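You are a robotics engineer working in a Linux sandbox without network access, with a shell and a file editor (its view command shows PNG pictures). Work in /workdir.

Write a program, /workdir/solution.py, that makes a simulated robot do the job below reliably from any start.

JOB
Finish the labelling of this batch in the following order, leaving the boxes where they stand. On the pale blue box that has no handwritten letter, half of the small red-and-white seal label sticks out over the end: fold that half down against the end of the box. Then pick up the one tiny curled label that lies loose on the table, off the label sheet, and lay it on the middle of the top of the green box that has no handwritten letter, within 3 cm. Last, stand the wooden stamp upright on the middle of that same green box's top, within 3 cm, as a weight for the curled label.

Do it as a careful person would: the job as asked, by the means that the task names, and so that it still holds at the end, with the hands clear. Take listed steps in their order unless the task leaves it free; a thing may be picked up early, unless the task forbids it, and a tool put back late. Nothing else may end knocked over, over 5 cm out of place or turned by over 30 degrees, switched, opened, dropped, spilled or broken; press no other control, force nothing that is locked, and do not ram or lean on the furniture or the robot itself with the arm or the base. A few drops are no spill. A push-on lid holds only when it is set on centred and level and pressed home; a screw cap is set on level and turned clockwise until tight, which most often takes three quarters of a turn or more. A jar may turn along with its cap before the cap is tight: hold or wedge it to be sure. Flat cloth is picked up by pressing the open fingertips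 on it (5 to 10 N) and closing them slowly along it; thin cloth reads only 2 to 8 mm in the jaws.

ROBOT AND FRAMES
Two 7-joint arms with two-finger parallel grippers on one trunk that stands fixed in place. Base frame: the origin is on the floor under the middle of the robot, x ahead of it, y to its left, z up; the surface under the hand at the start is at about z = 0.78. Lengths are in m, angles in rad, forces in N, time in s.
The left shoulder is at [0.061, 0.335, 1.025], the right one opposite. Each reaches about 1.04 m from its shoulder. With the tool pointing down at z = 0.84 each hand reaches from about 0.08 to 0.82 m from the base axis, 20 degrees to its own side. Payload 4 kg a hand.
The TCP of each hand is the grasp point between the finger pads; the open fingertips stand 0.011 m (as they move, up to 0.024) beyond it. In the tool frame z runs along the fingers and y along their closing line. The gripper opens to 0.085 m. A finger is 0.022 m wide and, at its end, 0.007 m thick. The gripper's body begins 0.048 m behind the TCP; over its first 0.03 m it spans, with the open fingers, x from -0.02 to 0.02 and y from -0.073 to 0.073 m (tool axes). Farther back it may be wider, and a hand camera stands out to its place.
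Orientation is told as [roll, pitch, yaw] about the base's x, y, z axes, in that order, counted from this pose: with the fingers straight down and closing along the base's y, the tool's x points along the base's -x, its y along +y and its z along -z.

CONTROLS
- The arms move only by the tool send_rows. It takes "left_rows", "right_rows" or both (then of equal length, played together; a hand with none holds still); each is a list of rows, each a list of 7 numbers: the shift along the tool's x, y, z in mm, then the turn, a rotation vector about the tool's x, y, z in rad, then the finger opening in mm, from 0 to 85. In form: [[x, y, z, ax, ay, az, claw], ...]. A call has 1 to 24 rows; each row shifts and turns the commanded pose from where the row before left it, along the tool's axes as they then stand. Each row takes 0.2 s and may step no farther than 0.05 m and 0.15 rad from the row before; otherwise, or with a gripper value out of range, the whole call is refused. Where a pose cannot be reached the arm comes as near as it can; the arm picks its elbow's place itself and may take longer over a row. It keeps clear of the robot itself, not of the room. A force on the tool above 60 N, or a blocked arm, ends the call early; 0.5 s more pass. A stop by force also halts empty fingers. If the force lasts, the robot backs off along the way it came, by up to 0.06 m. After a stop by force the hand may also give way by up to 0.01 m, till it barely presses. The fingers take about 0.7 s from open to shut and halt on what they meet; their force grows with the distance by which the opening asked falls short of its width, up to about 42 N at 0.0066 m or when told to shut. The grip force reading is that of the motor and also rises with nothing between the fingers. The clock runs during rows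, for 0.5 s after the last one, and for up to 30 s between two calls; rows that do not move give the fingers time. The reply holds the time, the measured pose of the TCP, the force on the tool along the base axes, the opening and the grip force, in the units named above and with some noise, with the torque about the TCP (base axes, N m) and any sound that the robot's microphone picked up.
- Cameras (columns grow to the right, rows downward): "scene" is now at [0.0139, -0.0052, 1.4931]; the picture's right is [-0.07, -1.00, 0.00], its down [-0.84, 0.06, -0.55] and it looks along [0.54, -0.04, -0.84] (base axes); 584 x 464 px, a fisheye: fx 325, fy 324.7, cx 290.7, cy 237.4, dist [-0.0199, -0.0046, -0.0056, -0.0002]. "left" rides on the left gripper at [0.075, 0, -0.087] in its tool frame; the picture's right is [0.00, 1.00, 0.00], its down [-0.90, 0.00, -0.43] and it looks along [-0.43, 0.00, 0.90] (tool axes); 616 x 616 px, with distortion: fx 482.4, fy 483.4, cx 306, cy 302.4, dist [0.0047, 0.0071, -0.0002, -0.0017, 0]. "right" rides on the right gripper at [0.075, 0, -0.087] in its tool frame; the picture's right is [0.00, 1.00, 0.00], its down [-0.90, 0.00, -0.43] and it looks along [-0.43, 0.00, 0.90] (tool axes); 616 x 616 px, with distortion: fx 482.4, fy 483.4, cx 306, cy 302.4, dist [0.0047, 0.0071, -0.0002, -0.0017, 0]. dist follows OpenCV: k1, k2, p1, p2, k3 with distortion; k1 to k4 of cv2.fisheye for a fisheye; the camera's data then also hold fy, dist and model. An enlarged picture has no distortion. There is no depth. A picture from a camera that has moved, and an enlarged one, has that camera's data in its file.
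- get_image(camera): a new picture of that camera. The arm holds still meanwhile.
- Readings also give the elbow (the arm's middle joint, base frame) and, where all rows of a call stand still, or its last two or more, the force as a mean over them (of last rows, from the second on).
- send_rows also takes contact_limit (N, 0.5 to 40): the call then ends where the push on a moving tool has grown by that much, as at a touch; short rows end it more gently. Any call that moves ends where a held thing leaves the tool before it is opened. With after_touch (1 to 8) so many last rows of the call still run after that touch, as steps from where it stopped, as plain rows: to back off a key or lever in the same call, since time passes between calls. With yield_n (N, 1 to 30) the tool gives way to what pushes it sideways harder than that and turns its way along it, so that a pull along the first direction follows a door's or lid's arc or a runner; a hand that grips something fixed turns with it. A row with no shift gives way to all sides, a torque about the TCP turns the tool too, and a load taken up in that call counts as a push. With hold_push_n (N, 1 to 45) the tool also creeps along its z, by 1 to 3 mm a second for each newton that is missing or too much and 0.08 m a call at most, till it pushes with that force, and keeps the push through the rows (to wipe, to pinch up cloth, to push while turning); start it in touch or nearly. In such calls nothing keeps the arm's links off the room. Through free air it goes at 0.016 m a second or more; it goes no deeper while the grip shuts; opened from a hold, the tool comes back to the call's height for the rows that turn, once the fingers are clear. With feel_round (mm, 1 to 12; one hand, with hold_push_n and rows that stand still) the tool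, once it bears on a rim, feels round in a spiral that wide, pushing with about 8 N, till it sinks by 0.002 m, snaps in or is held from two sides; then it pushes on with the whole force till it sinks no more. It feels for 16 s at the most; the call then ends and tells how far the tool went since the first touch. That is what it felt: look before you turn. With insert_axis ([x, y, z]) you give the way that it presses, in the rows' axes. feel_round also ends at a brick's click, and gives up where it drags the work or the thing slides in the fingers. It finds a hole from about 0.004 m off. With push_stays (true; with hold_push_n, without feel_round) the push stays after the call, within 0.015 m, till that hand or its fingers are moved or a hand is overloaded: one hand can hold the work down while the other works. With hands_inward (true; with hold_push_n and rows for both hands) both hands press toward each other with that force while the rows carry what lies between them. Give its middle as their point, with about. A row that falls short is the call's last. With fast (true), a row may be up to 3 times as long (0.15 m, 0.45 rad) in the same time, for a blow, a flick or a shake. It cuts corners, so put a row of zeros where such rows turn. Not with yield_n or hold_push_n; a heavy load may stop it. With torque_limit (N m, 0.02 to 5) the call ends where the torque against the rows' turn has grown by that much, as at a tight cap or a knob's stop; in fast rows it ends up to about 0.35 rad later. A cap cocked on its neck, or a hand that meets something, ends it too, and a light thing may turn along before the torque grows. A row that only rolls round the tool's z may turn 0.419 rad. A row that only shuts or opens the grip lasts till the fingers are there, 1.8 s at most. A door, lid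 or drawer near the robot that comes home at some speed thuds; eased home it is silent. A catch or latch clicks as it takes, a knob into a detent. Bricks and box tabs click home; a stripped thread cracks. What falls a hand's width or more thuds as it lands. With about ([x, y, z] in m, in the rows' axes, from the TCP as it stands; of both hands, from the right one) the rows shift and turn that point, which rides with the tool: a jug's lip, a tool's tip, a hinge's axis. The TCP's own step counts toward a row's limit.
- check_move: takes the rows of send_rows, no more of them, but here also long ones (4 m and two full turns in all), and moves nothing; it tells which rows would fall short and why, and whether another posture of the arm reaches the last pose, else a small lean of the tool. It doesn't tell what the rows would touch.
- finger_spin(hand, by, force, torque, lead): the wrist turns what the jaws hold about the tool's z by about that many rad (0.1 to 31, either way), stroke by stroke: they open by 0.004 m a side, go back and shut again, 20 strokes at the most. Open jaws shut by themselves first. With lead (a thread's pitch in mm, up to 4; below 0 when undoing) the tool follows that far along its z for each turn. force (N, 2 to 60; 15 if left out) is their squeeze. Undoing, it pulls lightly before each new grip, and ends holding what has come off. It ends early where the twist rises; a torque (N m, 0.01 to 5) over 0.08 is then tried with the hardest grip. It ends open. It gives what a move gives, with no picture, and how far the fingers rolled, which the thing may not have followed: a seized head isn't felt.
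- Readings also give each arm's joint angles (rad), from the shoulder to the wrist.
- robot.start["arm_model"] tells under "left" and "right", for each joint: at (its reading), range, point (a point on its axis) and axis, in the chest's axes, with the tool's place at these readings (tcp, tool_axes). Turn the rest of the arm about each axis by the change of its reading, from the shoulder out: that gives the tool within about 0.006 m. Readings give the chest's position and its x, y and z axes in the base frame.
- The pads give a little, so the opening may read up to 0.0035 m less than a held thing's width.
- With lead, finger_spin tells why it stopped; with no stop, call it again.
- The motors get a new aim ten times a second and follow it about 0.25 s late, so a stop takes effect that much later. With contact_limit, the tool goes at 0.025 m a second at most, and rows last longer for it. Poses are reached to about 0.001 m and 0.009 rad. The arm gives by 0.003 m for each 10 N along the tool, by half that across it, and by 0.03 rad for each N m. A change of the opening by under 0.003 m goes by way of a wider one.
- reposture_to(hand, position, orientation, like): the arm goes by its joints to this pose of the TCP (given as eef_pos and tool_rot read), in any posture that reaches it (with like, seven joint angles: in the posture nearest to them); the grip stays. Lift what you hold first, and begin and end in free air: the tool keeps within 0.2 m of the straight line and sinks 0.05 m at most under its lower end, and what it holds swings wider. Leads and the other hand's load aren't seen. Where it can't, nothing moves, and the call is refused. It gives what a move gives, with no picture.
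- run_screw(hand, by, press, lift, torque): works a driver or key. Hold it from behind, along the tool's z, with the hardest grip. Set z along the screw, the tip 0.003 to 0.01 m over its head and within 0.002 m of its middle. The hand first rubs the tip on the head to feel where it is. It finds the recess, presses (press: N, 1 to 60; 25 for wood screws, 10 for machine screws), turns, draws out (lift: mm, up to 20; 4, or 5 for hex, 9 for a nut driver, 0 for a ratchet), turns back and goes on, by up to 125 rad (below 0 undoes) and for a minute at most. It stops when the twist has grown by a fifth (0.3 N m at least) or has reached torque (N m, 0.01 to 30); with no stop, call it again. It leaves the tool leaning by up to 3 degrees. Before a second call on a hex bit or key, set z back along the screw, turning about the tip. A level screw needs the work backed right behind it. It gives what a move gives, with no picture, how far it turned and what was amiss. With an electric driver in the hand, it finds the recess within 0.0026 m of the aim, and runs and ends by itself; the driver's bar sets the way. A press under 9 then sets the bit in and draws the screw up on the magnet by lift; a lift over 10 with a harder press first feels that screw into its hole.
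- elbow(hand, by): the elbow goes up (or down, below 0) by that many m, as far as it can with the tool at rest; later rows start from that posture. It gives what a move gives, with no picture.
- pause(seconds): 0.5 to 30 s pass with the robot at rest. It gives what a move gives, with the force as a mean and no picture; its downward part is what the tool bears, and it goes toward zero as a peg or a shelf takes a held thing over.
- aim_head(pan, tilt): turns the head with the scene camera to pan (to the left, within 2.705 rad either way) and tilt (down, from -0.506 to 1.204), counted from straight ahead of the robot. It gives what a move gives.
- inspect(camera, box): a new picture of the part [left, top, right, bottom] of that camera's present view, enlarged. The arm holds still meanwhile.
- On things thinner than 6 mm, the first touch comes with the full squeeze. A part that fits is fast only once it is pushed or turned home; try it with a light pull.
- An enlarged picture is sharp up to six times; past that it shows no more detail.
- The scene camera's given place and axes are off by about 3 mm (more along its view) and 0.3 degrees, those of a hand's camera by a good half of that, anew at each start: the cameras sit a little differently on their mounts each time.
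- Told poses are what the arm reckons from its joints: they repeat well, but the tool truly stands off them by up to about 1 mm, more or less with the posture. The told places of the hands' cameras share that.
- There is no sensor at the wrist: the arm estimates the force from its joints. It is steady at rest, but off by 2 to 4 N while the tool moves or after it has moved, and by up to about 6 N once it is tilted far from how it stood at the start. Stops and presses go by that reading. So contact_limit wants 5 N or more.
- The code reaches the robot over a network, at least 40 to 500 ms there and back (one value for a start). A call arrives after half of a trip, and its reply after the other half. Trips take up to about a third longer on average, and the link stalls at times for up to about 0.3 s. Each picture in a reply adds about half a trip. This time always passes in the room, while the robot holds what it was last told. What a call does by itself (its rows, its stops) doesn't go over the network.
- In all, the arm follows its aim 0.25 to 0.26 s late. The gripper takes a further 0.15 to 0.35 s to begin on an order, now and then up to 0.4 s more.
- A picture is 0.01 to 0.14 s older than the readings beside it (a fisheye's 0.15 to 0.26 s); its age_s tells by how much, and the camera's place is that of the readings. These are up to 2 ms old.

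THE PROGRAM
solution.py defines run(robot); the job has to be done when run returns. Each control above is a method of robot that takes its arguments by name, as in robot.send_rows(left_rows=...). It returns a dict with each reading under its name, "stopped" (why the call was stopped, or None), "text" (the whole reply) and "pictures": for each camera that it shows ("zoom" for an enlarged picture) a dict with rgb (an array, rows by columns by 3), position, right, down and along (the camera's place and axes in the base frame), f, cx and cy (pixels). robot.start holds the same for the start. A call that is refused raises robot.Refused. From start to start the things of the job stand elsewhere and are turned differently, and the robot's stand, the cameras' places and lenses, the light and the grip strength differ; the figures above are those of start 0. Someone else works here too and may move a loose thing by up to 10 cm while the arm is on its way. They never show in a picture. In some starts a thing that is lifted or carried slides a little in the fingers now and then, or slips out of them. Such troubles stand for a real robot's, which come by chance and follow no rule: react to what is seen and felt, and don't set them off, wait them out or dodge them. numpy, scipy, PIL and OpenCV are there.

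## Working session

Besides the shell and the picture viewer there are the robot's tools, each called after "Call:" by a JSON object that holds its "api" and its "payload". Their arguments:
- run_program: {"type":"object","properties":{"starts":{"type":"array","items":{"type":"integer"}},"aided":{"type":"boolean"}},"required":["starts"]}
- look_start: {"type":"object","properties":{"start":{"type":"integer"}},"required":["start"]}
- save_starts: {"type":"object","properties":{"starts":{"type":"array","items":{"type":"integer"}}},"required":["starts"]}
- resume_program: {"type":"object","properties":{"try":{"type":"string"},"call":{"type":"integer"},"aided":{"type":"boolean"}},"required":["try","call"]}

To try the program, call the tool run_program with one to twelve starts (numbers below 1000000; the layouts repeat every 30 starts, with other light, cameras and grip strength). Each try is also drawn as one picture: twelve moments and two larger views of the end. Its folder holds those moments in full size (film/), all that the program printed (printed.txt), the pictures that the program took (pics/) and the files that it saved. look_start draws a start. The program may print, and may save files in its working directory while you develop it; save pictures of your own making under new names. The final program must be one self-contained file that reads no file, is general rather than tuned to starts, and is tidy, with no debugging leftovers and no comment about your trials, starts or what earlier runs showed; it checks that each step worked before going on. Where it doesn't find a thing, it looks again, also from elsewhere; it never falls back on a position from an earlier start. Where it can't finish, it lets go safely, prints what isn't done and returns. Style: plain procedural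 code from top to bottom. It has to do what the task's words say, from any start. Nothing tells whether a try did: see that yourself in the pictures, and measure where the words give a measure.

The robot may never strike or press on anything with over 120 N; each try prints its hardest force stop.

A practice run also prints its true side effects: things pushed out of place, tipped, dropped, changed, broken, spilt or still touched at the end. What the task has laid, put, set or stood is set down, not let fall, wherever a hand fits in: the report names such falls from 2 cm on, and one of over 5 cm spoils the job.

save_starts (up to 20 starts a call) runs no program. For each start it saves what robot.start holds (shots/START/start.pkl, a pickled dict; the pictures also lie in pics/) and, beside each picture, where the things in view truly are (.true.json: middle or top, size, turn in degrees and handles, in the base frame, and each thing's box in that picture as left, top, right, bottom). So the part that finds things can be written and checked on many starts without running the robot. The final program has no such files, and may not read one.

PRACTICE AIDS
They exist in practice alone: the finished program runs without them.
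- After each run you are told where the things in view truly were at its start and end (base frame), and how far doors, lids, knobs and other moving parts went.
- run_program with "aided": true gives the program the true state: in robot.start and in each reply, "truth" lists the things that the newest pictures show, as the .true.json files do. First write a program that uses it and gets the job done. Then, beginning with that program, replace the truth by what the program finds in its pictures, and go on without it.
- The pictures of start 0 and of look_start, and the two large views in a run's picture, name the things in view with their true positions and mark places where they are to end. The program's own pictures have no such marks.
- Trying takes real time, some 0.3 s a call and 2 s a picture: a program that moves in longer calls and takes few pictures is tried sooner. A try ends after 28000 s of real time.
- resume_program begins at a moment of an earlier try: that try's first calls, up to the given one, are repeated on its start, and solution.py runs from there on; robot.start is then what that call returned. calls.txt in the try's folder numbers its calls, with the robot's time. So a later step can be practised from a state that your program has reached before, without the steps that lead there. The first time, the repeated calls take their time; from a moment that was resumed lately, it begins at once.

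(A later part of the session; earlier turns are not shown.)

Call:
{"api": "run_program", "payload": {"starts": [1,4088,11242,20001,20102,20203,20304,20405,20506,20607,20708,20809]}}

```text
start 1: the program ran to its end; ended at 129 s after 94 calls; force stops 0; side effects: none; picture: runs/022_start1/film.png
truly, at the start (base frame, m): seal end of the loosely sealed speaker box middle [0.657, -0.271, 0.907], turned to 22.0 degrees (shut 0.0, open 90.0); curled stray label middle [0.588, 0.128, 0.78], turned 115.0 degrees; face of the half-sealed charger box top [0.566, 0.03, 0.816], turned 2.0 degrees; rubber stamp middle [0.377, 0.02, 0.819], turned -90.0 degrees; seal label middle [0.655, -0.271, 0.899], turned 95.0 degrees; flap of the loosely sealed speaker box middle [0.657, -0.272, 0.874], turned to -0.0 degrees (shut 0.0, open 70.0); seal label middle [0.657, -0.182, 0.899], turned 94.0 degrees; seal end of the sealed speaker box marked f middle [0.661, -0.182, 0.903], turned to 90.0 degrees (shut 0.0, open 90.0); seal label middle [0.657, -0.269, 0.837], turned 96.0 degrees; flap of the sealed speaker box marked f middle [0.658, -0.181, 0.874], turned to -0.0 degrees (shut 0.0, open 70.0); flap of the sealed speaker box marked e middle [0.658, -0.266, 0.812], turned to 0.0 degrees (shut 0.0, open 70.0); seal label middle [0.657, -0.179, 0.837], turned 97.0 degrees; loosely sealed speaker box middle [0.722, -0.266, 0.872], turned -85.0 degrees; pocket speaker middle [0.728, -0.266, 0.867], turned -85.0 degrees; flap of the sealed speaker box marked d middle [0.659, -0.18, 0.812], turned to 0.0 degrees (shut 0.0, open 70.0); rear flap of the half-sealed charger box middle [0.563, 0.104, 0.796], turned to 0.0 degrees (shut 0.0, open 70.0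)
truly, at the end (base frame, m): curled stray label middle [0.567, 0.031, 0.816], turned 110.0 degrees; face of the half-sealed charger box top [0.566, 0.03, 0.816], turned 2.0 degrees; rubber stamp middle [0.574, 0.034, 0.855], turned -77.0 degrees; flap of the loosely sealed speaker box middle [0.657, -0.272, 0.874], turned to -0.0 degrees (shut 0.0, open 70.0); flap of the sealed speaker box marked e middle [0.658, -0.266, 0.812], turned to 0.0 degrees (shut 0.0, open 70.0); loosely sealed speaker box middle [0.722, -0.266, 0.872], turned -85.0 degrees
truly, parts that move: seal end of the loosely sealed speaker box turns from 0 (shut) to 90 (open) degrees: 22 at the start, 22 to 90.2 on the way, 90.1 at the end; flap of the loosely sealed speaker box turns from 0 (shut) to 70 (open) degrees: -0 at the start, -0 to -0 on the way, -0 at the end; seal end of the sealed speaker box marked f turns from 0 (shut) to 90 (open) degrees: 90 at the start, 90 to 90 on the way, 90 at the end; flap of the sealed speaker box marked f turns from 0 (shut) to 70 (open) degrees: -0 at the start, -0 to -0 on the way, -0 at the end; flap of the sealed speaker box marked e turns from 0 (shut) to 70 (open) degrees: 0 at the start, 0 to 0 on the way, 0 at the end; flap of the sealed speaker box marked d turns from 0 (shut) to 70 (open) degrees: 0 at the start, 0 to 0 on the way, 0 at the end; rear flap of the half-sealed charger box turns from 0 (shut) to 70 (open) degrees: 0 at the start, 0 to 0 on the way, 0 at the end; flap of the half-sealed charger box turns from 0 (shut) to 70 (open) degrees: 0 at the start, 0 to 0 on the way, 0 at the end
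The job is done.

start 4088: the program ran to its end; ended at 156 s after 94 calls; force stops 0; side effects: none; picture: runs/022_start4088/film.png
truly, at the start (base frame, m): seal end of the loosely sealed speaker box middle [0.757, -0.321, 0.907], turned to 22.0 degrees (shut 0.0, open 90.0); curled stray label middle [0.688, 0.078, 0.78], turned 115.0 degrees; face of the half-sealed charger box top [0.666, -0.02, 0.816], turned 2.0 degrees; rubber stamp middle [0.596, -0.236, 0.819], turned -90.0 degrees; rear flap of the half-sealed charger box middle [0.663, 0.054, 0.796], turned to 0.0 degrees (shut 0.0, open 70.0); half-sealed charger box middle [0.666, -0.02, 0.798], turned 2.0 degrees; seal label middle [0.755, -0.321, 0.899], turned 95.0 degrees; curled stray label end middle [0.694, 0.081, 0.784], turned to -64.0 degrees (shut 0.0, open 90.0); seal label middle [0.757, -0.232, 0.899], turned 94.0 degrees; seal end of the sealed speaker box marked f middle [0.761, -0.232, 0.903], turned to 90.0 degrees (shut 0.0, open 90.0); flap of the loosely sealed speaker box middle [0.757, -0.322, 0.874], turned to -0.0 degrees (shut 0.0, open 70.0); flap of the sealed speaker box marked f middle [0.758, -0.231, 0.874], turned to -0.0 degrees (shut 0.0, open 70.0); flap of the half-sealed charger box middle [0.669, -0.094, 0.797], turned to 0.0 degrees (shut 0.0, open 70.0); seal label middle [0.757, -0.319, 0.837], turned 96.0 degrees; seal label middle [0.757, -0.229, 0.837], turned 97.0 degrees; label sheet middle [0.756, 0.125, 0.78], turned -83.0 degrees
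truly, at the end (base frame, m): curled stray label middle [0.663, -0.02, 0.816], turned 111.0 degrees; face of the half-sealed charger box top [0.666, -0.02, 0.816], turned 2.0 degrees; rubber stamp middle [0.672, -0.016, 0.855], turned -73.0 degrees; flap of the loosely sealed speaker box middle [0.757, -0.322, 0.874], turned to -0.0 degrees (shut 0.0, open 70.0); flap of the sealed speaker box marked e middle [0.758, -0.316, 0.812], turned to 0.0 degrees (shut 0.0, open 70.0)
truly, parts that move: seal end of the loosely sealed speaker box turns from 0 (shut) to 90 (open) degrees: 22 at the start, 22 to 90.3 on the way, 90.2 at the end; rear flap of the half-sealed charger box turns from 0 (shut) to 70 (open) degrees: 0 at the start, 0 to 0 on the way, 0 at the end; curled stray label end turns from 0 (shut) to 90 (open) degrees: -64 at the start, -90.1 to 0.4 on the way, 0.1 at the end; seal end of the sealed speaker box marked f turns from 0 (shut) to 90 (open) degrees: 90 at the start, 90 to 90 on the way, 90 at the end; flap of the loosely sealed speaker box turns from 0 (shut) to 70 (open) degrees: -0 at the start, -0 to -0 on the way, -0 at the end; flap of the sealed speaker box marked f turns from 0 (shut) to 70 (open) degrees: -0 at the start, -0 to -0 on the way, -0 at the end; flap of the half-sealed charger box turns from 0 (shut) to 70 (open) degrees: 0 at the start, 0 to 0 on the way, 0 at the end; flap of the sealed speaker box marked e turns from 0 (shut) to 70 (open) degrees: 0 at the start, 0 to 0 on the way, 0 at the end
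The job is done.

start 11242: the program ran to its end; ended at 204 s after 136 calls; force stops 0; side effects: none; picture: runs/022_start11242/film.png
truly, at the start (base frame, m): seal end of the loosely sealed speaker box middle [0.707, -0.121, 0.907], turned to 22.0 degrees (shut 0.0, open 90.0); curled stray label middle [0.638, 0.278, 0.78], turned 115.0 degrees; face of the half-sealed charger box top [0.616, 0.18, 0.816], turned 2.0 degrees; rubber stamp middle [0.435, 0.018, 0.819], turned -90.0 degrees; seal label middle [0.705, -0.121, 0.899], turned 95.0 degrees; flap of the loosely sealed speaker box middle [0.707, -0.122, 0.874], turned to -0.0 degrees (shut 0.0, open 70.0); seal label middle [0.707, -0.032, 0.899], turned 94.0 degrees; seal end of the sealed speaker box marked f middle [0.711, -0.032, 0.903], turned to 90.0 degrees (shut 0.0, open 90.0); seal label middle [0.707, -0.119, 0.837], turned 96.0 degrees; flap of the sealed speaker box marked f middle [0.708, -0.031, 0.874], turned to -0.0 degrees (shut 0.0, open 70.0); flap of the sealed speaker box marked e middle [0.708, -0.116, 0.812], turned to 0.0 degrees (shut 0.0, open 70.0); seal label middle [0.707, -0.029, 0.837], turned 97.0 degrees; half-sealed charger box middle [0.616, 0.18, 0.798], turned 2.0 degrees; flap of the sealed speaker box marked d middle [0.709, -0.03, 0.812], turned to 0.0 degrees (shut 0.0, open 70.0); loosely sealed speaker box middle [0.772, -0.116, 0.872], turned -85.0 degrees; flap of the half-sealed charger box middle [0.619, 0.106, 0.797], turned to 0.0 degrees (shut 0.0, open 70.0)
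truly, at the end (base frame, m): curled stray label middle [0.615, 0.181, 0.816], turned 109.0 degrees; face of the half-sealed charger box top [0.616, 0.18, 0.816], turned 2.0 degrees; rubber stamp middle [0.621, 0.18, 0.855], turned -65.0 degrees; end of the label in the first column of the first  middle [0.742, 0.391, 0.781], turned to -0.0 degrees (shut 0.0, open 90.0); label in the first column of the first row middle [0.751, 0.393, 0.781], turned -83.0 degrees; end of the label in the second column of the first middle [0.744, 0.378, 0.781], turned to -0.0 degrees (shut 0.0, open 90.0); label sheet middle [0.706, 0.325, 0.78], turned -83.0 degrees; end of the label in the first column of the second middle [0.761, 0.394, 0.781], turned to 0.0 degrees (shut 0.0, open 90.0); label in the second column of the first row middle [0.753, 0.379, 0.781], turned -83.0 degrees; end of the label in the third column of the first  middle [0.745, 0.365, 0.781], turned to -0.0 degrees (shut 0.0, open 90.0); label in the first column of the second row middle [0.77, 0.395, 0.781], turned -83.0 degrees; end of the label in the second column of the secon middle [0.763, 0.381, 0.781], turned to 0.0 degrees (shut 0.0, open 90.0); label in the third column of the first row middle [0.754, 0.366, 0.781], turned -83.0 degrees; end of the label in the fourth column of the first middle [0.747, 0.351, 0.781], turned to -0.0 degrees (shut 0.0, open 90.0); label in the second column of the second row middle [0.772, 0.382, 0.781], turned -83.0 degrees; end of the label in the first column of the third  middle [0.781, 0.397, 0.781], turned to 0.0 degrees (shut 0.0, open 90.0)
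truly, parts that move: seal end of the loosely sealed speaker box turns from 0 (shut) to 90 (open) degrees: 22 at the start, 22 to 90.3 on the way, 90.1 at the end; flap of the loosely sealed speaker box turns from 0 (shut) to 70 (open) degrees: -0 at the start, -0 to -0 on the way, -0 at the end; seal end of the sealed speaker box marked f turns from 0 (shut) to 90 (open) degrees: 90 at the start, 90 to 90 on the way, 90 at the end; flap of the sealed speaker box marked f turns from 0 (shut) to 70 (open) degrees: -0 at the start, -0 to -0 on the way, -0 at the end; flap of the sealed speaker box marked e turns from 0 (shut) to 70 (open) degrees: 0 at the start, 0 to 0 on the way, 0 at the end; flap of the sealed speaker box marked d turns from 0 (shut) to 70 (open) degrees: 0 at the start, 0 to 0 on the way, 0 at the end; flap of the half-sealed charger box turns from 0 (shut) to 70 (open) degrees: 0 at the start, 0 to 0 on the way, 0 at the end; end of the label in the first column of the first  turns from 0 (shut) to 90 (open) degrees: -0 at the start, -0 to -0 on the way, -0 at the end
Trouble in lay_label: stopped in row 1 (left hand): the held thing left the tool; the commanded pose is now the measured one.
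Trouble in stand_stamp: stopped in row 1 (left hand): the held thing left the tool; the commanded pose is now the measured one.
The job is done.

start 20001: the program ran to its end; ended at 142 s after 94 calls; force stops 0; side effects: none; picture: runs/022_start20001/film.png
truly, at the start (base frame, m): seal end of the loosely sealed speaker box middle [0.807, -0.221, 0.907], turned to 22.0 degrees (shut 0.0, open 90.0); curled stray label middle [0.738, 0.178, 0.78], turned 115.0 degrees; face of the half-sealed charger box top [0.716, 0.08, 0.816], turned 2.0 degrees; rubber stamp middle [0.647, -0.148, 0.819], turned -90.0 degrees; rear flap of the half-sealed charger box middle [0.713, 0.154, 0.796], turned to 0.0 degrees (shut 0.0, open 70.0); half-sealed charger box middle [0.716, 0.08, 0.798], turned 2.0 degrees; curled stray label end middle [0.744, 0.181, 0.784], turned to -64.0 degrees (shut 0.0, open 90.0); label sheet middle [0.806, 0.225, 0.78], turned -83.0 degrees; seal label middle [0.798, -0.008, 0.82], turned -83.0 degrees; flap of the sealed charger box marked c middle [0.802, -0.022, 0.832], turned to 0.0 degrees (shut 0.0, open 70.0); second strip of backing paper middle [0.838, 0.229, 0.78], turned to -4.0 degrees (shut 0.0, open 100.0); seal label middle [0.796, -0.019, 0.811], turned 97.0 degrees; seal end of the sealed charger box marked b middle [0.801, -0.019, 0.816], turned to 90.3 degrees (shut 0.0, open 90.0); end of the label in the fifth column of the first  middle [0.849, 0.238, 0.781], turned to -0.0 degrees (shut 0.0, open 90.0); end of the label in the fourth column of the first middle [0.847, 0.251, 0.781], turned to -0.0 degrees (shut 0.0, open 90.0); end of the label in the sixth column of the first  middle [0.851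, 0.225, 0.781], turned to -0.0 degrees (shut 0.0, open 90.0)
truly, at the end (base frame, m): curled stray label middle [0.717, 0.08, 0.816], turned 111.0 degrees; face of the half-sealed charger box top [0.717, 0.081, 0.816], turned 2.0 degrees; rubber stamp middle [0.724, 0.083, 0.855], turned -75.0 degrees
truly, parts that move: seal end of the loosely sealed speaker box turns from 0 (shut) to 90 (open) degrees: 22 at the start, 22 to 90.4 on the way, 90.1 at the end; rear flap of the half-sealed charger box turns from 0 (shut) to 70 (open) degrees: 0 at the start, 0 to 0 on the way, 0 at the end; curled stray label end turns from 0 (shut) to 90 (open) degrees: -64 at the start, -92.7 to 0 on the way, -0.1 at the end; flap of the sealed charger box marked c turns from 0 (shut) to 70 (open) degrees: 0 at the start, 0 to 0 on the way, 0 at the end; second strip of backing paper turns from 0 (shut) to 100 (open) degrees: -4 at the start, -4 to -4 on the way, -4 at the end; seal end of the sealed charger box marked b turns from 0 (shut) to 90 (open) degrees: 90.3 at the start, 90.3 to 90.3 on the way, 90.3 at the end; end of the label in the fifth column of the first  turns from 0 (shut) to 90 (open) degrees: -0 at the start, -0 to -0 on the way, -0 at the end; end of the label in the fourth column of the first turns from 0 (shut) to 90 (open) degrees: -0 at the start, -0 to -0 on the way, -0 at the end
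The job is done.

start 20102: the program ran to its end; ended at 172 s after 94 calls; force stops 0; side effects: none; picture: runs/022_start20102/film.png
truly, at the start (base frame, m): curled stray label middle [0.738, 0.278, 0.78], turned 115.0 degrees; face of the half-sealed charger box top [0.716, 0.18, 0.816], turned 2.0 degrees; rubber stamp middle [0.732, -0.07, 0.819], turned -90.0 degrees; half-sealed charger box middle [0.716, 0.18, 0.798], turned 2.0 degrees; curled stray label end middle [0.744, 0.281, 0.784], turned to -64.0 degrees (shut 0.0, open 90.0); flap of the sealed charger box marked c middle [0.802, 0.078, 0.832], turned to 0.0 degrees (shut 0.0, open 70.0); seal label middle [0.798, 0.092, 0.82], turned -83.0 degrees; seal label middle [0.796, 0.081, 0.811], turned 97.0 degrees; seal end of the sealed charger box marked b middle [0.801, 0.081, 0.816], turned to 90.3 degrees (shut 0.0, open 90.0); flap of the sealed charger box marked b middle [0.798, 0.081, 0.799], turned to 0.0 degrees (shut 0.0, open 70.0); flap of the sealed speaker box marked f middle [0.808, -0.031, 0.874], turned to -0.0 degrees (shut 0.0, open 70.0); label sheet middle [0.806, 0.325, 0.78], turned -83.0 degrees; sealed charger box marked c middle [0.875, 0.087, 0.833], turned -84.0 degrees; card tray middle [0.875, 0.087, 0.831], turned -84.0 degrees; flap of the sealed speaker box marked d middle [0.809, -0.03, 0.812], turned to 0.0 degrees (shut 0.0, open 70.0); second strip of backing paper middle [0.838, 0.329, 0.78], turned to -4.0 degrees (shut 0.0, open 100.0)
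truly, at the end (base frame, m): curled stray label middle [0.714, 0.18, 0.816], turned 111.0 degrees; face of the half-sealed charger box top [0.716, 0.18, 0.816], turned 2.0 degrees; rubber stamp middle [0.717, 0.18, 0.855], turned -73.0 degrees
truly, parts that move: curled stray label end turns from 0 (shut) to 90 (open) degrees: -64 at the start, -89.7 to -0 on the way, -0 at the end; flap of the sealed charger box marked c turns from 0 (shut) to 70 (open) degrees: 0 at the start, 0 to 0 on the way, 0 at the end; seal end of the sealed charger box marked b turns from 0 (shut) to 90 (open) degrees: 90.3 at the start, 90.3 to 90.3 on the way, 90.3 at the end; flap of the sealed charger box marked b turns from 0 (shut) to 70 (open) degrees: 0 at the start, 0 to 0 on the way, 0 at the end; flap of the sealed speaker box marked f turns from 0 (shut) to 70 (open) degrees: -0 at the start, -0 to -0 on the way, -0 at the end; flap of the sealed speaker box marked d turns from 0 (shut) to 70 (open) degrees: 0 at the start, 0 to 0 on the way, 0 at the end; second strip of backing paper turns from 0 (shut) to 100 (open) degrees: -4 at the start, -4 to -4 on the way, -4 at the end; seal end of the loosely sealed speaker box turns from 0 (shut) to 90 (open) degrees: 22 at the start, 22 to 90.2 on the way, 90.1 at the end
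The job is done.

start 20203: the program ran to its end; ended at 141 s after 94 calls; force stops 0; side effects: none; picture: runs/022_start20203/film.png
truly, at the start (base frame, m): seal end of the loosely sealed speaker box middle [0.807, -0.221, 0.907], turned to 22.0 degrees (shut 0.0, open 90.0); curled stray label middle [0.738, 0.178, 0.78], turned 115.0 degrees; face of the half-sealed charger box top [0.716, 0.08, 0.816], turned 2.0 degrees; rubber stamp middle [0.478, -0.292, 0.819], turned -90.0 degrees; half-sealed charger box middle [0.716, 0.08, 0.798], turned 2.0 degrees
truly, at the end (base frame, m): curled stray label middle [0.717, 0.082, 0.816], turned 114.0 degrees; face of the half-sealed charger box top [0.716, 0.08, 0.816], turned 2.0 degrees; rubber stamp middle [0.725, 0.083, 0.855], turned -64.0 degrees
truly, parts that move: seal end of the loosely sealed speaker box turns from 0 (shut) to 90 (open) degrees: 22 at the start, 22 to 89.8 on the way, 89.8 at the end; seal end of the sealed speaker box marked f turns from 0 (shut) to 90 (open) degrees: 90 at the start, 90 to 90 on the way, 90 at the end; flap of the loosely sealed speaker box turns from 0 (shut) to 70 (open) degrees: -0 at the start, -0 to -0 on the way, -0 at the end; flap of the sealed speaker box marked f turns from 0 (shut) to 70 (open) degrees: -0 at the start, -0 to -0 on the way, -0 at the end; flap of the sealed speaker box marked e turns from 0 (shut) to 70 (open) degrees: 0 at the start, 0 to 0 on the way, 0 at the end; flap of the sealed speaker box marked d turns from 0 (shut) to 70 (open) degrees: 0 at the start, 0 to 0 on the way, 0 at the end; flap of the half-sealed charger box turns from 0 (shut) to 70 (open) degrees: 0 at the start, 0 to 0 on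 the way, 0 at the end; flap of the sealed charger box marked c turns from 0 (shut) to 70 (open) degrees: 0 at the start, 0 to 0 on the way, 0 at the end
The job is done.

start 20304: the program ran to its end; ended at 153 s after 94 calls; force stops 0; side effects: none; picture: runs/022_start20304/film.png
truly, at the start (base frame, m): curled stray label middle [0.588, 0.278, 0.78], turned 115.0 degrees; face of the half-sealed charger box top [0.566, 0.18, 0.816], turned 2.0 degrees; rubber stamp middle [0.372, 0.154, 0.819], turned -90.0 degrees; rear flap of the half-sealed charger box middle [0.563, 0.254, 0.796], turned to 0.0 degrees (shut 0.0, open 70.0); curled stray label end middle [0.594, 0.281, 0.784], turned to -64.0 degrees (shut 0.0, open 90.0); half-sealed charger box middle [0.566, 0.18, 0.798], turned 2.0 degrees; label sheet middle [0.656, 0.325, 0.78], turned -83.0 degrees; second strip of backing paper middle [0.688, 0.329, 0.78], turned to -4.0 degrees (shut 0.0, open 100.0); end of the label in the second column of the first middle [0.694, 0.378, 0.781], turned to -0.0 degrees (shut 0.0, open 90.0); end of the label in the third column of the first  middle [0.695, 0.365, 0.781], turned to -0.0 degrees (shut 0.0, open 90.0); end of the label in the first column of the first  middle [0.692, 0.392, 0.781], turned to -0.0 degrees (shut 0.0, open 90.0); end of the label in the fourth column of the first middle [0.697, 0.351, 0.781], turned to -0.0 degrees (shut 0.0, open 90.0); end of the label in the fifth column of the first  middle [0.699, 0.338, 0.781], turned to -0.0 degrees (shut 0.0, open 90.0); end of the label in the sixth column of the first  middle [0.701, 0.325, 0.781], turned to -0.0 degrees (shut 0.0, open 90.0); label in the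 second column of the first row middle [0.703, 0.379, 0.781], turned -83.0 degrees; label in the third column of the first row middle [0.704, 0.366, 0.781], turned -83.0 degrees
truly, at the end (base frame, m): curled stray label middle [0.564, 0.182, 0.816], turned 112.0 degrees; face of the half-sealed charger box top [0.566, 0.18, 0.816], turned 2.0 degrees; rubber stamp middle [0.571, 0.183, 0.855], turned -77.0 degrees; end of the label in the first column of the first  middle [0.692, 0.392, 0.781], turned to -0.0 degrees (shut 0.0, open 90.0); label in the first column of the first row middle [0.701, 0.393, 0.781], turned -83.0 degrees; end of the label in the second column of the first middle [0.694, 0.378, 0.781], turned to -0.0 degrees (shut 0.0, open 90.0); end of the label in the first column of the second middle [0.711, 0.394, 0.781], turned to 0.0 degrees (shut 0.0, open 90.0); label in the second column of the first row middle [0.703, 0.379, 0.781], turned -83.0 degrees; end of the label in the third column of the first  middle [0.695, 0.365, 0.781], turned to -0.0 degrees (shut 0.0, open 90.0); label in the first column of the second row middle [0.72, 0.395, 0.781], turned -83.0 degrees; end of the label in the second column of the secon middle [0.713, 0.381, 0.781], turned to 0.0 degrees (shut 0.0, open 90.0); label sheet middle [0.656, 0.325, 0.78], turned -83.0 degrees; label in the third column of the first row middle [0.704, 0.366, 0.781], turned -83.0 degrees; end of the label in the first column of the third  middle [0.731, 0.397, 0.781], turned to 0.0 degrees (shut 0.0, open 90.0); label in the second column of the second row middle [0.722, 0.382, 0.781], turned -83.0 degrees; end of the label in the fourth column of the first middle [0.697, 0.351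, 0.781], turned to -0.0 degrees (shut 0.0, open 90.0)
truly, parts that move: rear flap of the half-sealed charger box turns from 0 (shut) to 70 (open) degrees: 0 at the start, 0 to 0 on the way, 0 at the end; curled stray label end turns from 0 (shut) to 90 (open) degrees: -64 at the start, -92.5 to 0 on the way, -0.2 at the end; second strip of backing paper turns from 0 (shut) to 100 (open) degrees: -4 at the start, -4 to -4 on the way, -4 at the end; end of the label in the second column of the first turns from 0 (shut) to 90 (open) degrees: -0 at the start, -0 to -0 on the way, -0 at the end; end of the label in the third column of the first  turns from 0 (shut) to 90 (open) degrees: -0 at the start, -0 to -0 on the way, -0 at the end; end of the label in the first column of the first  turns from 0 (shut) to 90 (open) degrees: -0 at the start, -0 to -0 on the way, -0 at the end; end of the label in the fourth column of the first turns from 0 (shut) to 90 (open) degrees: -0 at the start, -0 to -0 on the way, -0 at the end; end of the label in the fifth column of the first  turns from 0 (shut) to 90 (open) degrees: -0 at the start, -0 to -0 on the way, -0 at the end
The job is done.

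start 20405: the program ran to its end; ended at 538 s after 318 calls; force stops 0; side effects: stamp tipped; picture: runs/022_start20405/film.png
truly, at the start (base frame, m): seal end of the loosely sealed speaker box middle [0.807, -0.321, 0.907], turned to 22.0 degrees (shut 0.0, open 90.0); curled stray label middle [0.738, 0.078, 0.78], turned 115.0 degrees; face of the half-sealed charger box top [0.716, -0.02, 0.816], turned 2.0 degrees; rubber stamp middle [0.501, -0.324, 0.819], turned -90.0 degrees; rear flap of the half-sealed charger box middle [0.713, 0.054, 0.796], turned to 0.0 degrees (shut 0.0, open 70.0); half-sealed charger box middle [0.716, -0.02, 0.798], turned 2.0 degrees; curled stray label end middle [0.744, 0.081, 0.784], turned to -64.0 degrees (shut 0.0, open 90.0); flap of the half-sealed charger box middle [0.719, -0.094, 0.797], turned to 0.0 degrees (shut 0.0, open 70.0); seal label middle [0.721, -0.096, 0.785], turned 2.0 degrees
truly, at the end (base frame, m): curled stray label middle [0.715, -0.019, 0.816], turned 111.0 degrees; face of the half-sealed charger box top [0.716, -0.02, 0.816], turned 2.0 degrees; rubber stamp middle [0.821, 0.001, 0.796], turned -80.0 degrees; flap of the loosely sealed speaker box middle [0.807, -0.322, 0.874], turned to -0.0 degrees (shut 0.0, open 70.0)
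truly, parts that move: seal end of the loosely sealed speaker box turns from 0 (shut) to 90 (open) degrees: 22 at the start, 22 to 90.1 on the way, 90.1 at the end; rear flap of the half-sealed charger box turns from 0 (shut) to 70 (open) degrees: 0 at the start, 0 to 0 on the way, 0 at the end; curled stray label end turns from 0 (shut) to 90 (open) degrees: -64 at the start, -130.1 to -64 on the way, -94.3 at the end; flap of the half-sealed charger box turns from 0 (shut) to 70 (open) degrees: 0 at the start, 0 to 0 on the way, 0 at the end; flap of the loosely sealed speaker box turns from 0 (shut) to 70 (open) degrees: -0 at the start, -0 to -0 on the way, -0 at the end; seal end of the sealed speaker box marked f turns from 0 (shut) to 90 (open) degrees: 90 at the start, 90 to 90 on the way, 90 at the end; flap of the sealed speaker box marked f turns from 0 (shut) to 70 (open) degrees: -0 at the start, -0 to -0 on the way, -0 at the end; flap of the sealed speaker box marked e turns from 0 (shut) to 70 (open) degrees: 0 at the start, 0 to 0 on the way, 0 at the end
Trouble in stand_stamp: the stamp does not stand on the middle of the box.
Trouble in stand_stamp: the upright stamp was not found.
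Trouble in stand_stamp: the upright stamp was not found.
Trouble in stand_stamp: the upright stamp was not found.
Trouble in stand_stamp: the upright stamp was not found.
Trouble in stand_stamp: the upright stamp was not found.
Trouble in stand_stamp: the upright stamp was not found.
Trouble in stand_stamp: the upright stamp was not found.
Not done: standing the stamp on it.

start 20506: the program ran to its end; ended at 164 s after 94 calls; force stops 0; side effects: none; picture: runs/022_start20506/film.png
truly, at the start (base frame, m): seal end of the loosely sealed speaker box middle [0.707, -0.271, 0.907], turned to 22.0 degrees (shut 0.0, open 90.0); curled stray label middle [0.638, 0.128, 0.78], turned 115.0 degrees; face of the half-sealed charger box top [0.616, 0.03, 0.816], turned 2.0 degrees; rubber stamp middle [0.61, -0.116, 0.819], turned -90.0 degrees; seal label middle [0.705, -0.271, 0.899], turned 95.0 degrees; flap of the loosely sealed speaker box middle [0.707, -0.272, 0.874], turned to -0.0 degrees (shut 0.0, open 70.0); half-sealed charger box middle [0.616, 0.03, 0.798], turned 2.0 degrees; seal label middle [0.707, -0.269, 0.837], turned 96.0 degrees; flap of the sealed speaker box marked f middle [0.708, -0.181, 0.874], turned to -0.0 degrees (shut 0.0, open 70.0); flap of the sealed speaker box marked e middle [0.708, -0.266, 0.812], turned to 0.0 degrees (shut 0.0, open 70.0); curled stray label end middle [0.644, 0.131, 0.784], turned to -64.0 degrees (shut 0.0, open 90.0); loosely sealed speaker box middle [0.772, -0.266, 0.872], turned -85.0 degrees; pocket speaker middle [0.778, -0.266, 0.867], turned -85.0 degrees; seal label middle [0.698, -0.058, 0.82], turned -83.0 degrees; flap of the sealed charger box marked c middle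 [0.702, -0.072, 0.832], turned to 0.0 degrees (shut 0.0, open 70.0); flap of the sealed speaker box marked d middle [0.709, -0.18, 0.812], turned to 0.0 degrees (shut 0.0, open 70.0)
truly, at the end (base frame, m): curled stray label middle [0.616, 0.03, 0.816], turned 111.0 degrees; face of the half-sealed charger box top [0.616, 0.03, 0.816], turned 2.0 degrees; rubber stamp middle [0.62, 0.032, 0.855], turned -79.0 degrees; flap of the loosely sealed speaker box middle [0.707, -0.272, 0.874], turned to -0.0 degrees (shut 0.0, open 70.0); flap of the sealed speaker box marked e middle [0.708, -0.266, 0.812], turned to 0.0 degrees (shut 0.0, open 70.0)
truly, parts that move: seal end of the loosely sealed speaker box turns from 0 (shut) to 90 (open) degrees: 22 at the start, 22 to 90 on the way, 90 at the end; flap of the loosely sealed speaker box turns from 0 (shut) to 70 (open) degrees: -0 at the start, -0 to -0 on the way, -0 at the end; flap of the sealed speaker box marked f turns from 0 (shut) to 70 (open) degrees: -0 at the start, -0 to -0 on the way, -0 at the end; flap of the sealed speaker box marked e turns from 0 (shut) to 70 (open) degrees: 0 at the start, 0 to 0 on the way, 0 at the end; curled stray label end turns from 0 (shut) to 90 (open) degrees: -64 at the start, -91.8 to -0 on the way, -0.3 at the end; flap of the sealed charger box marked c turns from 0 (shut) to 70 (open) degrees: 0 at the start, 0 to 0 on the way, 0 at the end; flap of the sealed speaker box marked d turns from 0 (shut) to 70 (open) degrees: 0 at the start, 0 to 0 on the way, 0 at the end; seal end of the sealed charger box marked b turns from 0 (shut) to 90 (open) degrees: 90.3 at the start, 90.3 to 90.3 on the way, 90.3 at the end
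The job is done.

start 20607: the program ran to its end; ended at 125 s after 94 calls; force stops 0; side effects: none; picture: runs/022_start20607/film.png
truly, at the start (base frame, m): curled stray label middle [0.738, 0.128, 0.78], turned 115.0 degrees; face of the half-sealed charger box top [0.716, 0.03, 0.816], turned 2.0 degrees; rubber stamp middle [0.569, -0.231, 0.819], turned -90.0 degrees; seal label middle [0.805, -0.271, 0.899], turned 95.0 degrees; flap of the loosely sealed speaker box middle [0.807, -0.272, 0.874], turned to -0.0 degrees (shut 0.0, open 70.0); seal label middle [0.807, -0.182, 0.899], turned 94.0 degrees; flap of the sealed speaker box marked f middle [0.808, -0.181, 0.874], turned to -0.0 degrees (shut 0.0, open 70.0); seal label middle [0.807, -0.269, 0.837], turned 96.0 degrees; seal label middle [0.807, -0.179, 0.837], turned 97.0 degrees; flap of the sealed speaker box marked e middle [0.808, -0.266, 0.812], turned to 0.0 degrees (shut 0.0, open 70.0)
truly, at the end (base frame, m): curled stray label middle [0.715, 0.031, 0.816], turned 112.0 degrees; face of the half-sealed charger box top [0.716, 0.03, 0.816], turned 2.0 degrees; rubber stamp middle [0.72, 0.033, 0.855], turned -72.0 degrees
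truly, parts that move: flap of the loosely sealed speaker box turns from 0 (shut) to 70 (open) degrees: -0 at the start, -0 to -0 on the way, -0 at the end; flap of the sealed speaker box marked f turns from 0 (shut) to 70 (open) degrees: -0 at the start, -0 to -0 on the way, -0 at the end; flap of the sealed speaker box marked e turns from 0 (shut) to 70 (open) degrees: 0 at the start, 0 to 0 on the way, 0 at the end; seal end of the loosely sealed speaker box turns from 0 (shut) to 90 (open) degrees: 22 at the start, 22 to 90.9 on the way, 90.3 at the end; flap of the sealed speaker box marked d turns from 0 (shut) to 70 (open) degrees: 0 at the start, 0 to 0 on the way, 0 at the end; flap of the sealed charger box marked c turns from 0 (shut) to 70 (open) degrees: 0 at the start, 0 to 0 on the way, 0 at the end; seal end of the sealed speaker box marked f turns from 0 (shut) to 90 (open) degrees: 90 at the start, 90 to 90 on the way, 90 at the end; flap of the half-sealed charger box turns from 0 (shut) to 70 (open) degrees: 0 at the start, 0 to 0 on the way, 0 at the end
The job is done.

start 20708: the program ran to its end; ended at 182 s after 116 calls; force stops 0; side effects: none; picture: runs/022_start20708/film.png
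truly, at the start (base frame, m): curled stray label middle [0.688, 0.078, 0.78], turned 115.0 degrees; face of the half-sealed charger box top [0.666, -0.02, 0.816], turned 2.0 degrees; rubber stamp middle [0.596, -0.236, 0.819], turned -90.0 degrees; rear flap of the half-sealed charger box middle [0.663, 0.054, 0.796], turned to 0.0 degrees (shut 0.0, open 70.0); flap of the loosely sealed speaker box middle [0.757, -0.322, 0.874], turned to -0.0 degrees (shut 0.0, open 70.0); flap of the sealed speaker box marked f middle [0.758, -0.231, 0.874], turned to -0.0 degrees (shut 0.0, open 70.0); half-sealed charger box middle [0.666, -0.02, 0.798], turned 2.0 degrees; seal label middle [0.757, -0.319, 0.837], turned 96.0 degrees; curled stray label end middle [0.694, 0.081, 0.784], turned to -64.0 degrees (shut 0.0, open 90.0); seal label middle [0.757, -0.229, 0.837], turned 97.0 degrees; flap of the sealed speaker box marked e middle [0.758, -0.316, 0.812], turned to 0.0 degrees (shut 0.0, open 70.0); flap of the half-sealed charger box middle [0.669, -0.094, 0.797], turned to 0.0 degrees (shut 0.0, open 70.0); flap of the sealed speaker box marked d middle [0.759, -0.23, 0.812], turned to 0.0 degrees (shut 0.0, open 70.0); flap of the sealed charger box marked c middle [0.752, -0.122, 0.832], turned to 0.0 degrees (shut 0.0, open 70.0); label sheet middle [0.756, 0.125, 0.78], turned -83.0 degrees; loosely sealed speaker box middle [0.822, -0.316, 0.872], turned -85.0 degrees
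truly, at the end (base frame, m): curled stray label middle [0.665, -0.019, 0.816], turned 113.0 degrees; face of the half-sealed charger box top [0.666, -0.02, 0.816], turned 2.0 degrees; rubber stamp middle [0.67, -0.016, 0.855], turned -73.0 degrees; flap of the loosely sealed speaker box middle [0.757, -0.322, 0.874], turned to -0.0 degrees (shut 0.0, open 70.0); flap of the sealed speaker box marked e middle [0.758, -0.316, 0.812], turned to 0.0 degrees (shut 0.0, open 70.0)
truly, parts that move: rear flap of the half-sealed charger box turns from 0 (shut) to 70 (open) degrees: 0 at the start, 0 to 0 on the way, 0 at the end; flap of the loosely sealed speaker box turns from 0 (shut) to 70 (open) degrees: -0 at the start, -0 to -0 on the way, -0 at the end; flap of the sealed speaker box marked f turns from 0 (shut) to 70 (open) degrees: -0 at the start, -0 to -0 on the way, -0 at the end; curled stray label end turns from 0 (shut) to 90 (open) degrees: -64 at the start, -91 to 0 on the way, -0.3 at the end; flap of the sealed speaker box marked e turns from 0 (shut) to 70 (open) degrees: 0 at the start, 0 to 0 on the way, 0 at the end; flap of the half-sealed charger box turns from 0 (shut) to 70 (open) degrees: 0 at the start, 0 to 0 on the way, 0 at the end; flap of the sealed speaker box marked d turns from 0 (shut) to 70 (open) degrees: 0 at the start, 0 to 0 on the way, 0 at the end; flap of the sealed charger box marked c turns from 0 (shut) to 70 (open) degrees: 0 at the start, 0 to 0 on the way, 0 at the end
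Trouble in lay_label: stopped in row 5 (left hand): the held thing left the tool; the commanded pose is now the measured one.
The job is done.

start 20809: the program ran to its end; ended at 121 s after 94 calls; force stops 0; side effects: none; picture: runs/022_start20809/film.png
truly, at the start (base frame, m): seal end of the loosely sealed speaker box middle [0.707, -0.171, 0.907], turned to 22.0 degrees (shut 0.0, open 90.0); curled stray label middle [0.638, 0.228, 0.78], turned 115.0 degrees; face of the half-sealed charger box top [0.616, 0.13, 0.816], turned 2.0 degrees; rubber stamp middle [0.406, 0.07, 0.819], turned -90.0 degrees; half-sealed charger box middle [0.616, 0.13, 0.798], turned 2.0 degrees; flap of the half-sealed charger box middle [0.619, 0.056, 0.797], turned to 0.0 degrees (shut 0.0, open 70.0); curled stray label end middle [0.644, 0.231, 0.784], turned to -64.0 degrees (shut 0.0, open 90.0); seal label middle [0.621, 0.054, 0.785], turned 2.0 degrees; seal label middle [0.705, -0.171, 0.899], turned 95.0 degrees; seal label middle [0.707, -0.082, 0.899], turned 94.0 degrees; seal end of the sealed speaker box marked f middle [0.711, -0.082, 0.903], turned to 90.0 degrees (shut 0.0, open 90.0); seal label middle [0.698, 0.042, 0.82], turned -83.0 degrees; flap of the loosely sealed speaker box middle [0.707, -0.172, 0.874], turned to -0.0 degrees (shut 0.0, open 70.0); flap of the sealed charger box marked c middle [0.702, 0.028, 0.832], turned to 0.0 degrees (shut 0.0, open 70.0); seal label middle [0.696, 0.031, 0.811], turned 97.0 degrees; seal end of the sealed charger box marked b middle [0.701, 0.031, 0.816], turned to 90.3 degrees (shut 0.0, open 90.0)
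truly, at the end (base frame, m): curled stray label middle [0.614, 0.129, 0.816], turned 112.0 degrees; face of the half-sealed charger box top [0.616, 0.13, 0.816], turned 2.0 degrees; rubber stamp middle [0.619, 0.131, 0.855], turned -69.0 degrees; end of the label in the first column of the first  middle [0.742, 0.341, 0.781], turned to -0.0 degrees (shut 0.0, open 90.0); label in the first column of the first row middle [0.751, 0.343, 0.781], turned -83.0 degrees; end of the label in the second column of the first middle [0.744, 0.328, 0.781], turned to -0.0 degrees (shut 0.0, open 90.0); end of the label in the first column of the second middle [0.761, 0.344, 0.781], turned to 0.0 degrees (shut 0.0, open 90.0); label in the second column of the first row middle [0.753, 0.329, 0.781], turned -83.0 degrees
truly, parts that move: seal end of the loosely sealed speaker box turns from 0 (shut) to 90 (open) degrees: 22 at the start, 22 to 90.8 on the way, 90.3 at the end; flap of the half-sealed charger box turns from 0 (shut) to 70 (open) degrees: 0 at the start, 0 to 0 on the way, 0 at the end; curled stray label end turns from 0 (shut) to 90 (open) degrees: -64 at the start, -89.7 to -0.1 on the way, -0.1 at the end; seal end of the sealed speaker box marked f turns from 0 (shut) to 90 (open) degrees: 90 at the start, 90 to 90 on the way, 90 at the end; flap of the loosely sealed speaker box turns from 0 (shut) to 70 (open) degrees: -0 at the start, -0 to -0 on the way, -0 at the end; flap of the sealed charger box marked c turns from 0 (shut) to 70 (open) degrees: 0 at the start, 0 to 0 on the way, 0 at the end; seal end of the sealed charger box marked b turns from 0 (shut) to 90 (open) degrees: 90.3 at the start, 90.3 to 90.3 on the way, 90.3 at the end; flap of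 the sealed speaker box marked f turns from 0 (shut) to 70 (open) degrees: -0 at the start, -0 to -0 on the way, -0 at the end
The job is done.
```

```bash
cd /workdir && grep -n "stamp" runs/022_start20405/log.txt | cut -c1-230 | head -32; ls runs/022_start20405/pics | grep png | sed -n 22,45p | tr '\n' ' '; grep -n "stamp" runs/022_start11242/log.txt | cut -c1-230 | sed -n 5,22p
```

```text
91:71 None get_image picture<search<stand_stamp {'camera': 'scene'}
94:74 None get_image picture<look_at<find_stamp {'camera': 'right'}
95:   = measure_stamp (array([ 0.4849, -0.3173,  0.8155,  1.8018]), np.float64(0.7818021201413428))
96:   = measure_stamp (array([ 0.4998, -0.3215,  0.78  ,  1.7222]), np.float64(0.9031598671322715))
98:75 115.2 move<travel<grip_stamp r [0.4877, -0.3218, 0.9401] [0.045, -0.138, -0.271] F [-0.5, -0.8, 0.2] w 0.0605 J [-0.5, 0.4, -0.8, 1.9, 0.4, 0.9, 2.5] 
99:76 116.4 move<travel<grip_stamp r [0.4875, -0.3217, 0.9205] [0.046, -0.141, -0.271] F [-0.9, -1.1, 0.6] w 0.0605 J [-0.5, 0.4, -0.7, 1.9, 0.4, 0.8, 2.5] 
100:77 None get_image picture<grip_stamp<stand_stamp {'camera': 'right'}
101:   = measure_stamp (array([ 0.4908, -0.3216,  0.8155,  1.5916]), np.float64(0.7441052370315214))
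102:   = measure_stamp (array([ 0.5008, -0.3222,  0.78  ,  1.6226]), np.float64(0.9034247084169081))
103:78 119.6 move<grip_stamp<stand_stamp r [0.4933, -0.3225, 0.8858] [0.046, -0.141, -0.271] F [-0.2, -1.0, -0.8] w 0.0605 J [-0.5, 0.5, -0.7, 1.9, 0.5, 0.7, 2.4] 
104:79 None get_image picture<grip_stamp<stand_stamp {'camera': 'right'}
105:   = measure_stamp (array([ 0.4898, -0.3186,  0.8155,  1.5792]), np.float64(0.7244295447172056))
106:   = measure_stamp (array([ 0.5006, -0.322 ,  0.78  ,  1.6449]), np.float64(0.8902629931120851))
107:80 122.6 move<grip_stamp<stand_stamp r [0.4998, -0.3224, 0.8459] [0.046, -0.141, -0.271] F [-0.1, -1.5, 0.6] w 0.0605 J [-0.4, 0.6, -0.6, 2.0, 0.6, 0.6, 2.3] 
108:81 None get_image picture<grip_stamp<stand_stamp {'camera': 'right'}
112:83 126.6 move<shift<stand_stamp r [0.4995, -0.3222, 0.8969] [0.046, -0.141, -0.271] F [-0.1, -2.2, -0.5] w 0.0307 J [-0.5, 0.5, -0.7, 1.9, 0.5, 0.8, 2.4] 
113:84 131.3 move<stand_stamp r [0.7077, -0.0218, 0.8964] [0.042, -0.147, 0.145] F [1.9, 0.0, 1.0] w 0.0304 J [0.3, 1.1, -0.7, 0.7, 0.6, 1.3, 2.6] 
114:85 None get_image picture<stand_stamp {'camera': 'right'}
116:86 132.9 move<stand_stamp r [0.7075, -0.0207, 0.8964] [0.042, -0.145, 0.145] F [0.4, 0.2, -0.3] w 0.0304 J [0.3, 1.1, -0.7, 0.7, 0.6, 1.4, 2.6] 
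117:87 134.9 move<stand_stamp r [0.7191, -0.0165, 0.8877] [0.044, -0.149, 0.145] F [0.0, -1.8, 4.7] w 0.0304 J [0.3, 1.1, -0.7, 0.6, 0.6, 1.4, 2.7] 
118:88 136.7 move<shift<stand_stamp r [0.7199, -0.016, 0.8877] [0.042, -0.146, 0.145] F [-0.1, -1.0, 0.7] w 0.0304 J [0.3, 1.1, -0.7, 0.6, 0.6, 1.4, 2.7] stopped in row 5 (right hand): the force on the tool changed by as much as w
120:90 140.7 move<shift<stand_stamp r [0.706, -0.0227, 0.976] [0.044, -0.14, 0.146] F [0.1, -2.1, 0.1] w 0.0602 J [0.3, 1.1, -0.7, 0.4, 0.6, 1.6, 2.7] 
121:91 None get_image picture<stand_stamp {'camera': 'right'}
123:   = measure_stamp (array([ 0.8212, -0.0004,  0.8155,  0.1804]), np.float64(0.583943833943834))
124:   = measure_stamp (array([0.8464, 0.0086, 0.78  , 0.1791]), np.float64(0.6444332154286677))
125:PRINT Trouble in stand_stamp: the stamp does not stand on the middle of the box.
129:95 None get_image picture<search<stand_stamp {'camera': 'scene'}
132:98 None get_image picture<look_at<find_stamp {'camera': 'left'}
133:   = measure_stamp (array([ 0.8235,  0.0076,  0.8155, -0.1545]), np.float64(0.5957820738137083))
134:   = measure_stamp (array([ 0.8476,  0.002 ,  0.78  , -0.1743]), np.float64(0.6519639407598197))
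138:102 None get_image picture<look_at<find_stamp {'camera': 'left'}
139:   = measure_stamp (array([0.8237, 0.0052, 0.8155, 2.8752]), np.float64(0.598085397356025))
047_left.png 049_left.png 050_zoom.png 057_left.png 058_zoom.png 073_left.png 074_zoom.png 079_left.png 081_left.png 082_zoom.png 087_scene.png 090_right.png 094_right.png 096_right.png 099_right.png 104_right.png 111_right.png 116_scene.png 119_left.png 121_left.png 124_left.png 129_left.png 132_left.png 139_right.png 127:98 144.3 move<travel<grip_stamp l [0.4346, 0.0172, 0.9393] [0.001, 0.002, -0.405] F [-1.7, 1.0, 2.5] w 0.06 J [0.3, 0.6, -0.6, 1.5, 0.3, 1.2, 2.6] 
128:99 145.5 move<travel<grip_stamp l [0.4342, 0.0176, 0.9216] [0.002, -0.002, -0.403] F [-1.1, 0.6, 1.3] w 0.06 J [0.3, 0.6, -0.6, 1.5, 0.4, 1.1, 2.5] 
129:100 None get_image picture<grip_stamp<stand_stamp {'camera': 'left'}
130:   = measure_stamp (array([0.4238, 0.0202, 0.8155, 1.8171]), np.float64(0.7563578338486088))
131:   = measure_stamp (array([0.4349, 0.0178, 0.78  , 1.6586]), np.float64(0.9342753861321065))
132:101 148.4 move<grip_stamp<stand_stamp l [0.4343, 0.018, 0.8859] [0.002, 0.0, -0.403] F [-0.4, 1.7, 1.9] w 0.06 J [0.3, 0.7, -0.6, 1.6, 0.4, 1.0, 2.5] 
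133:102 None get_image picture<grip_stamp<stand_stamp {'camera': 'left'}
134:   = measure_stamp (array([0.4281, 0.0179, 0.8155, 1.6028]), np.float64(0.7547582484061613))
135:   = measure_stamp (array([0.4345, 0.0178, 0.78  , 1.6561]), np.float64(0.9299553747952325))
136:103 151.7 move<grip_stamp<stand_stamp l [0.4346, 0.0173, 0.8468] [0.002, 0.0, -0.403] F [-0.4, -0.4, 2.7] w 0.06 J [0.4, 0.7, -0.5, 1.6, 0.4, 0.9, 2.5] 
137:104 None get_image picture<grip_stamp<stand_stamp {'camera': 'left'}
141:106 155.4 move<shift<stand_stamp l [0.4341, 0.0172, 0.8975] [0.002, -0.002, -0.403] F [-1.5, 0.3, -0.2] w 0.0 J [0.4, 0.6, -0.6, 1.6, 0.4, 1.0, 2.5] 
142:107 156.3 move<stand_stamp l [0.4346, 0.018, 0.8971] [0.003, -0.002, -0.403] F [-0.2, 1.0, -0.4] w 0.0 J [0.4, 0.6, -0.6, 1.6, 0.4, 1.0, 2.5] stopped in row 1 (left hand): the held thing left the tool; the commanded pose is no
143:PRINT Trouble in stand_stamp: stopped in row 1 (left hand): the held thing left the tool; the commanded pose is now the measured one.
149:113 None get_image picture<search<stand_stamp {'camera': 'scene'}
152:116 None get_image picture<look_at<find_stamp {'camera': 'left'}
153:   = measure_stamp (array([0.4173, 0.0076, 0.8155, 1.7664]), np.float64(0.78777189888301))
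154:   = measure_stamp (array([0.4309, 0.0038, 0.78  , 1.6221]), np.float64(0.9093517893315327))
```

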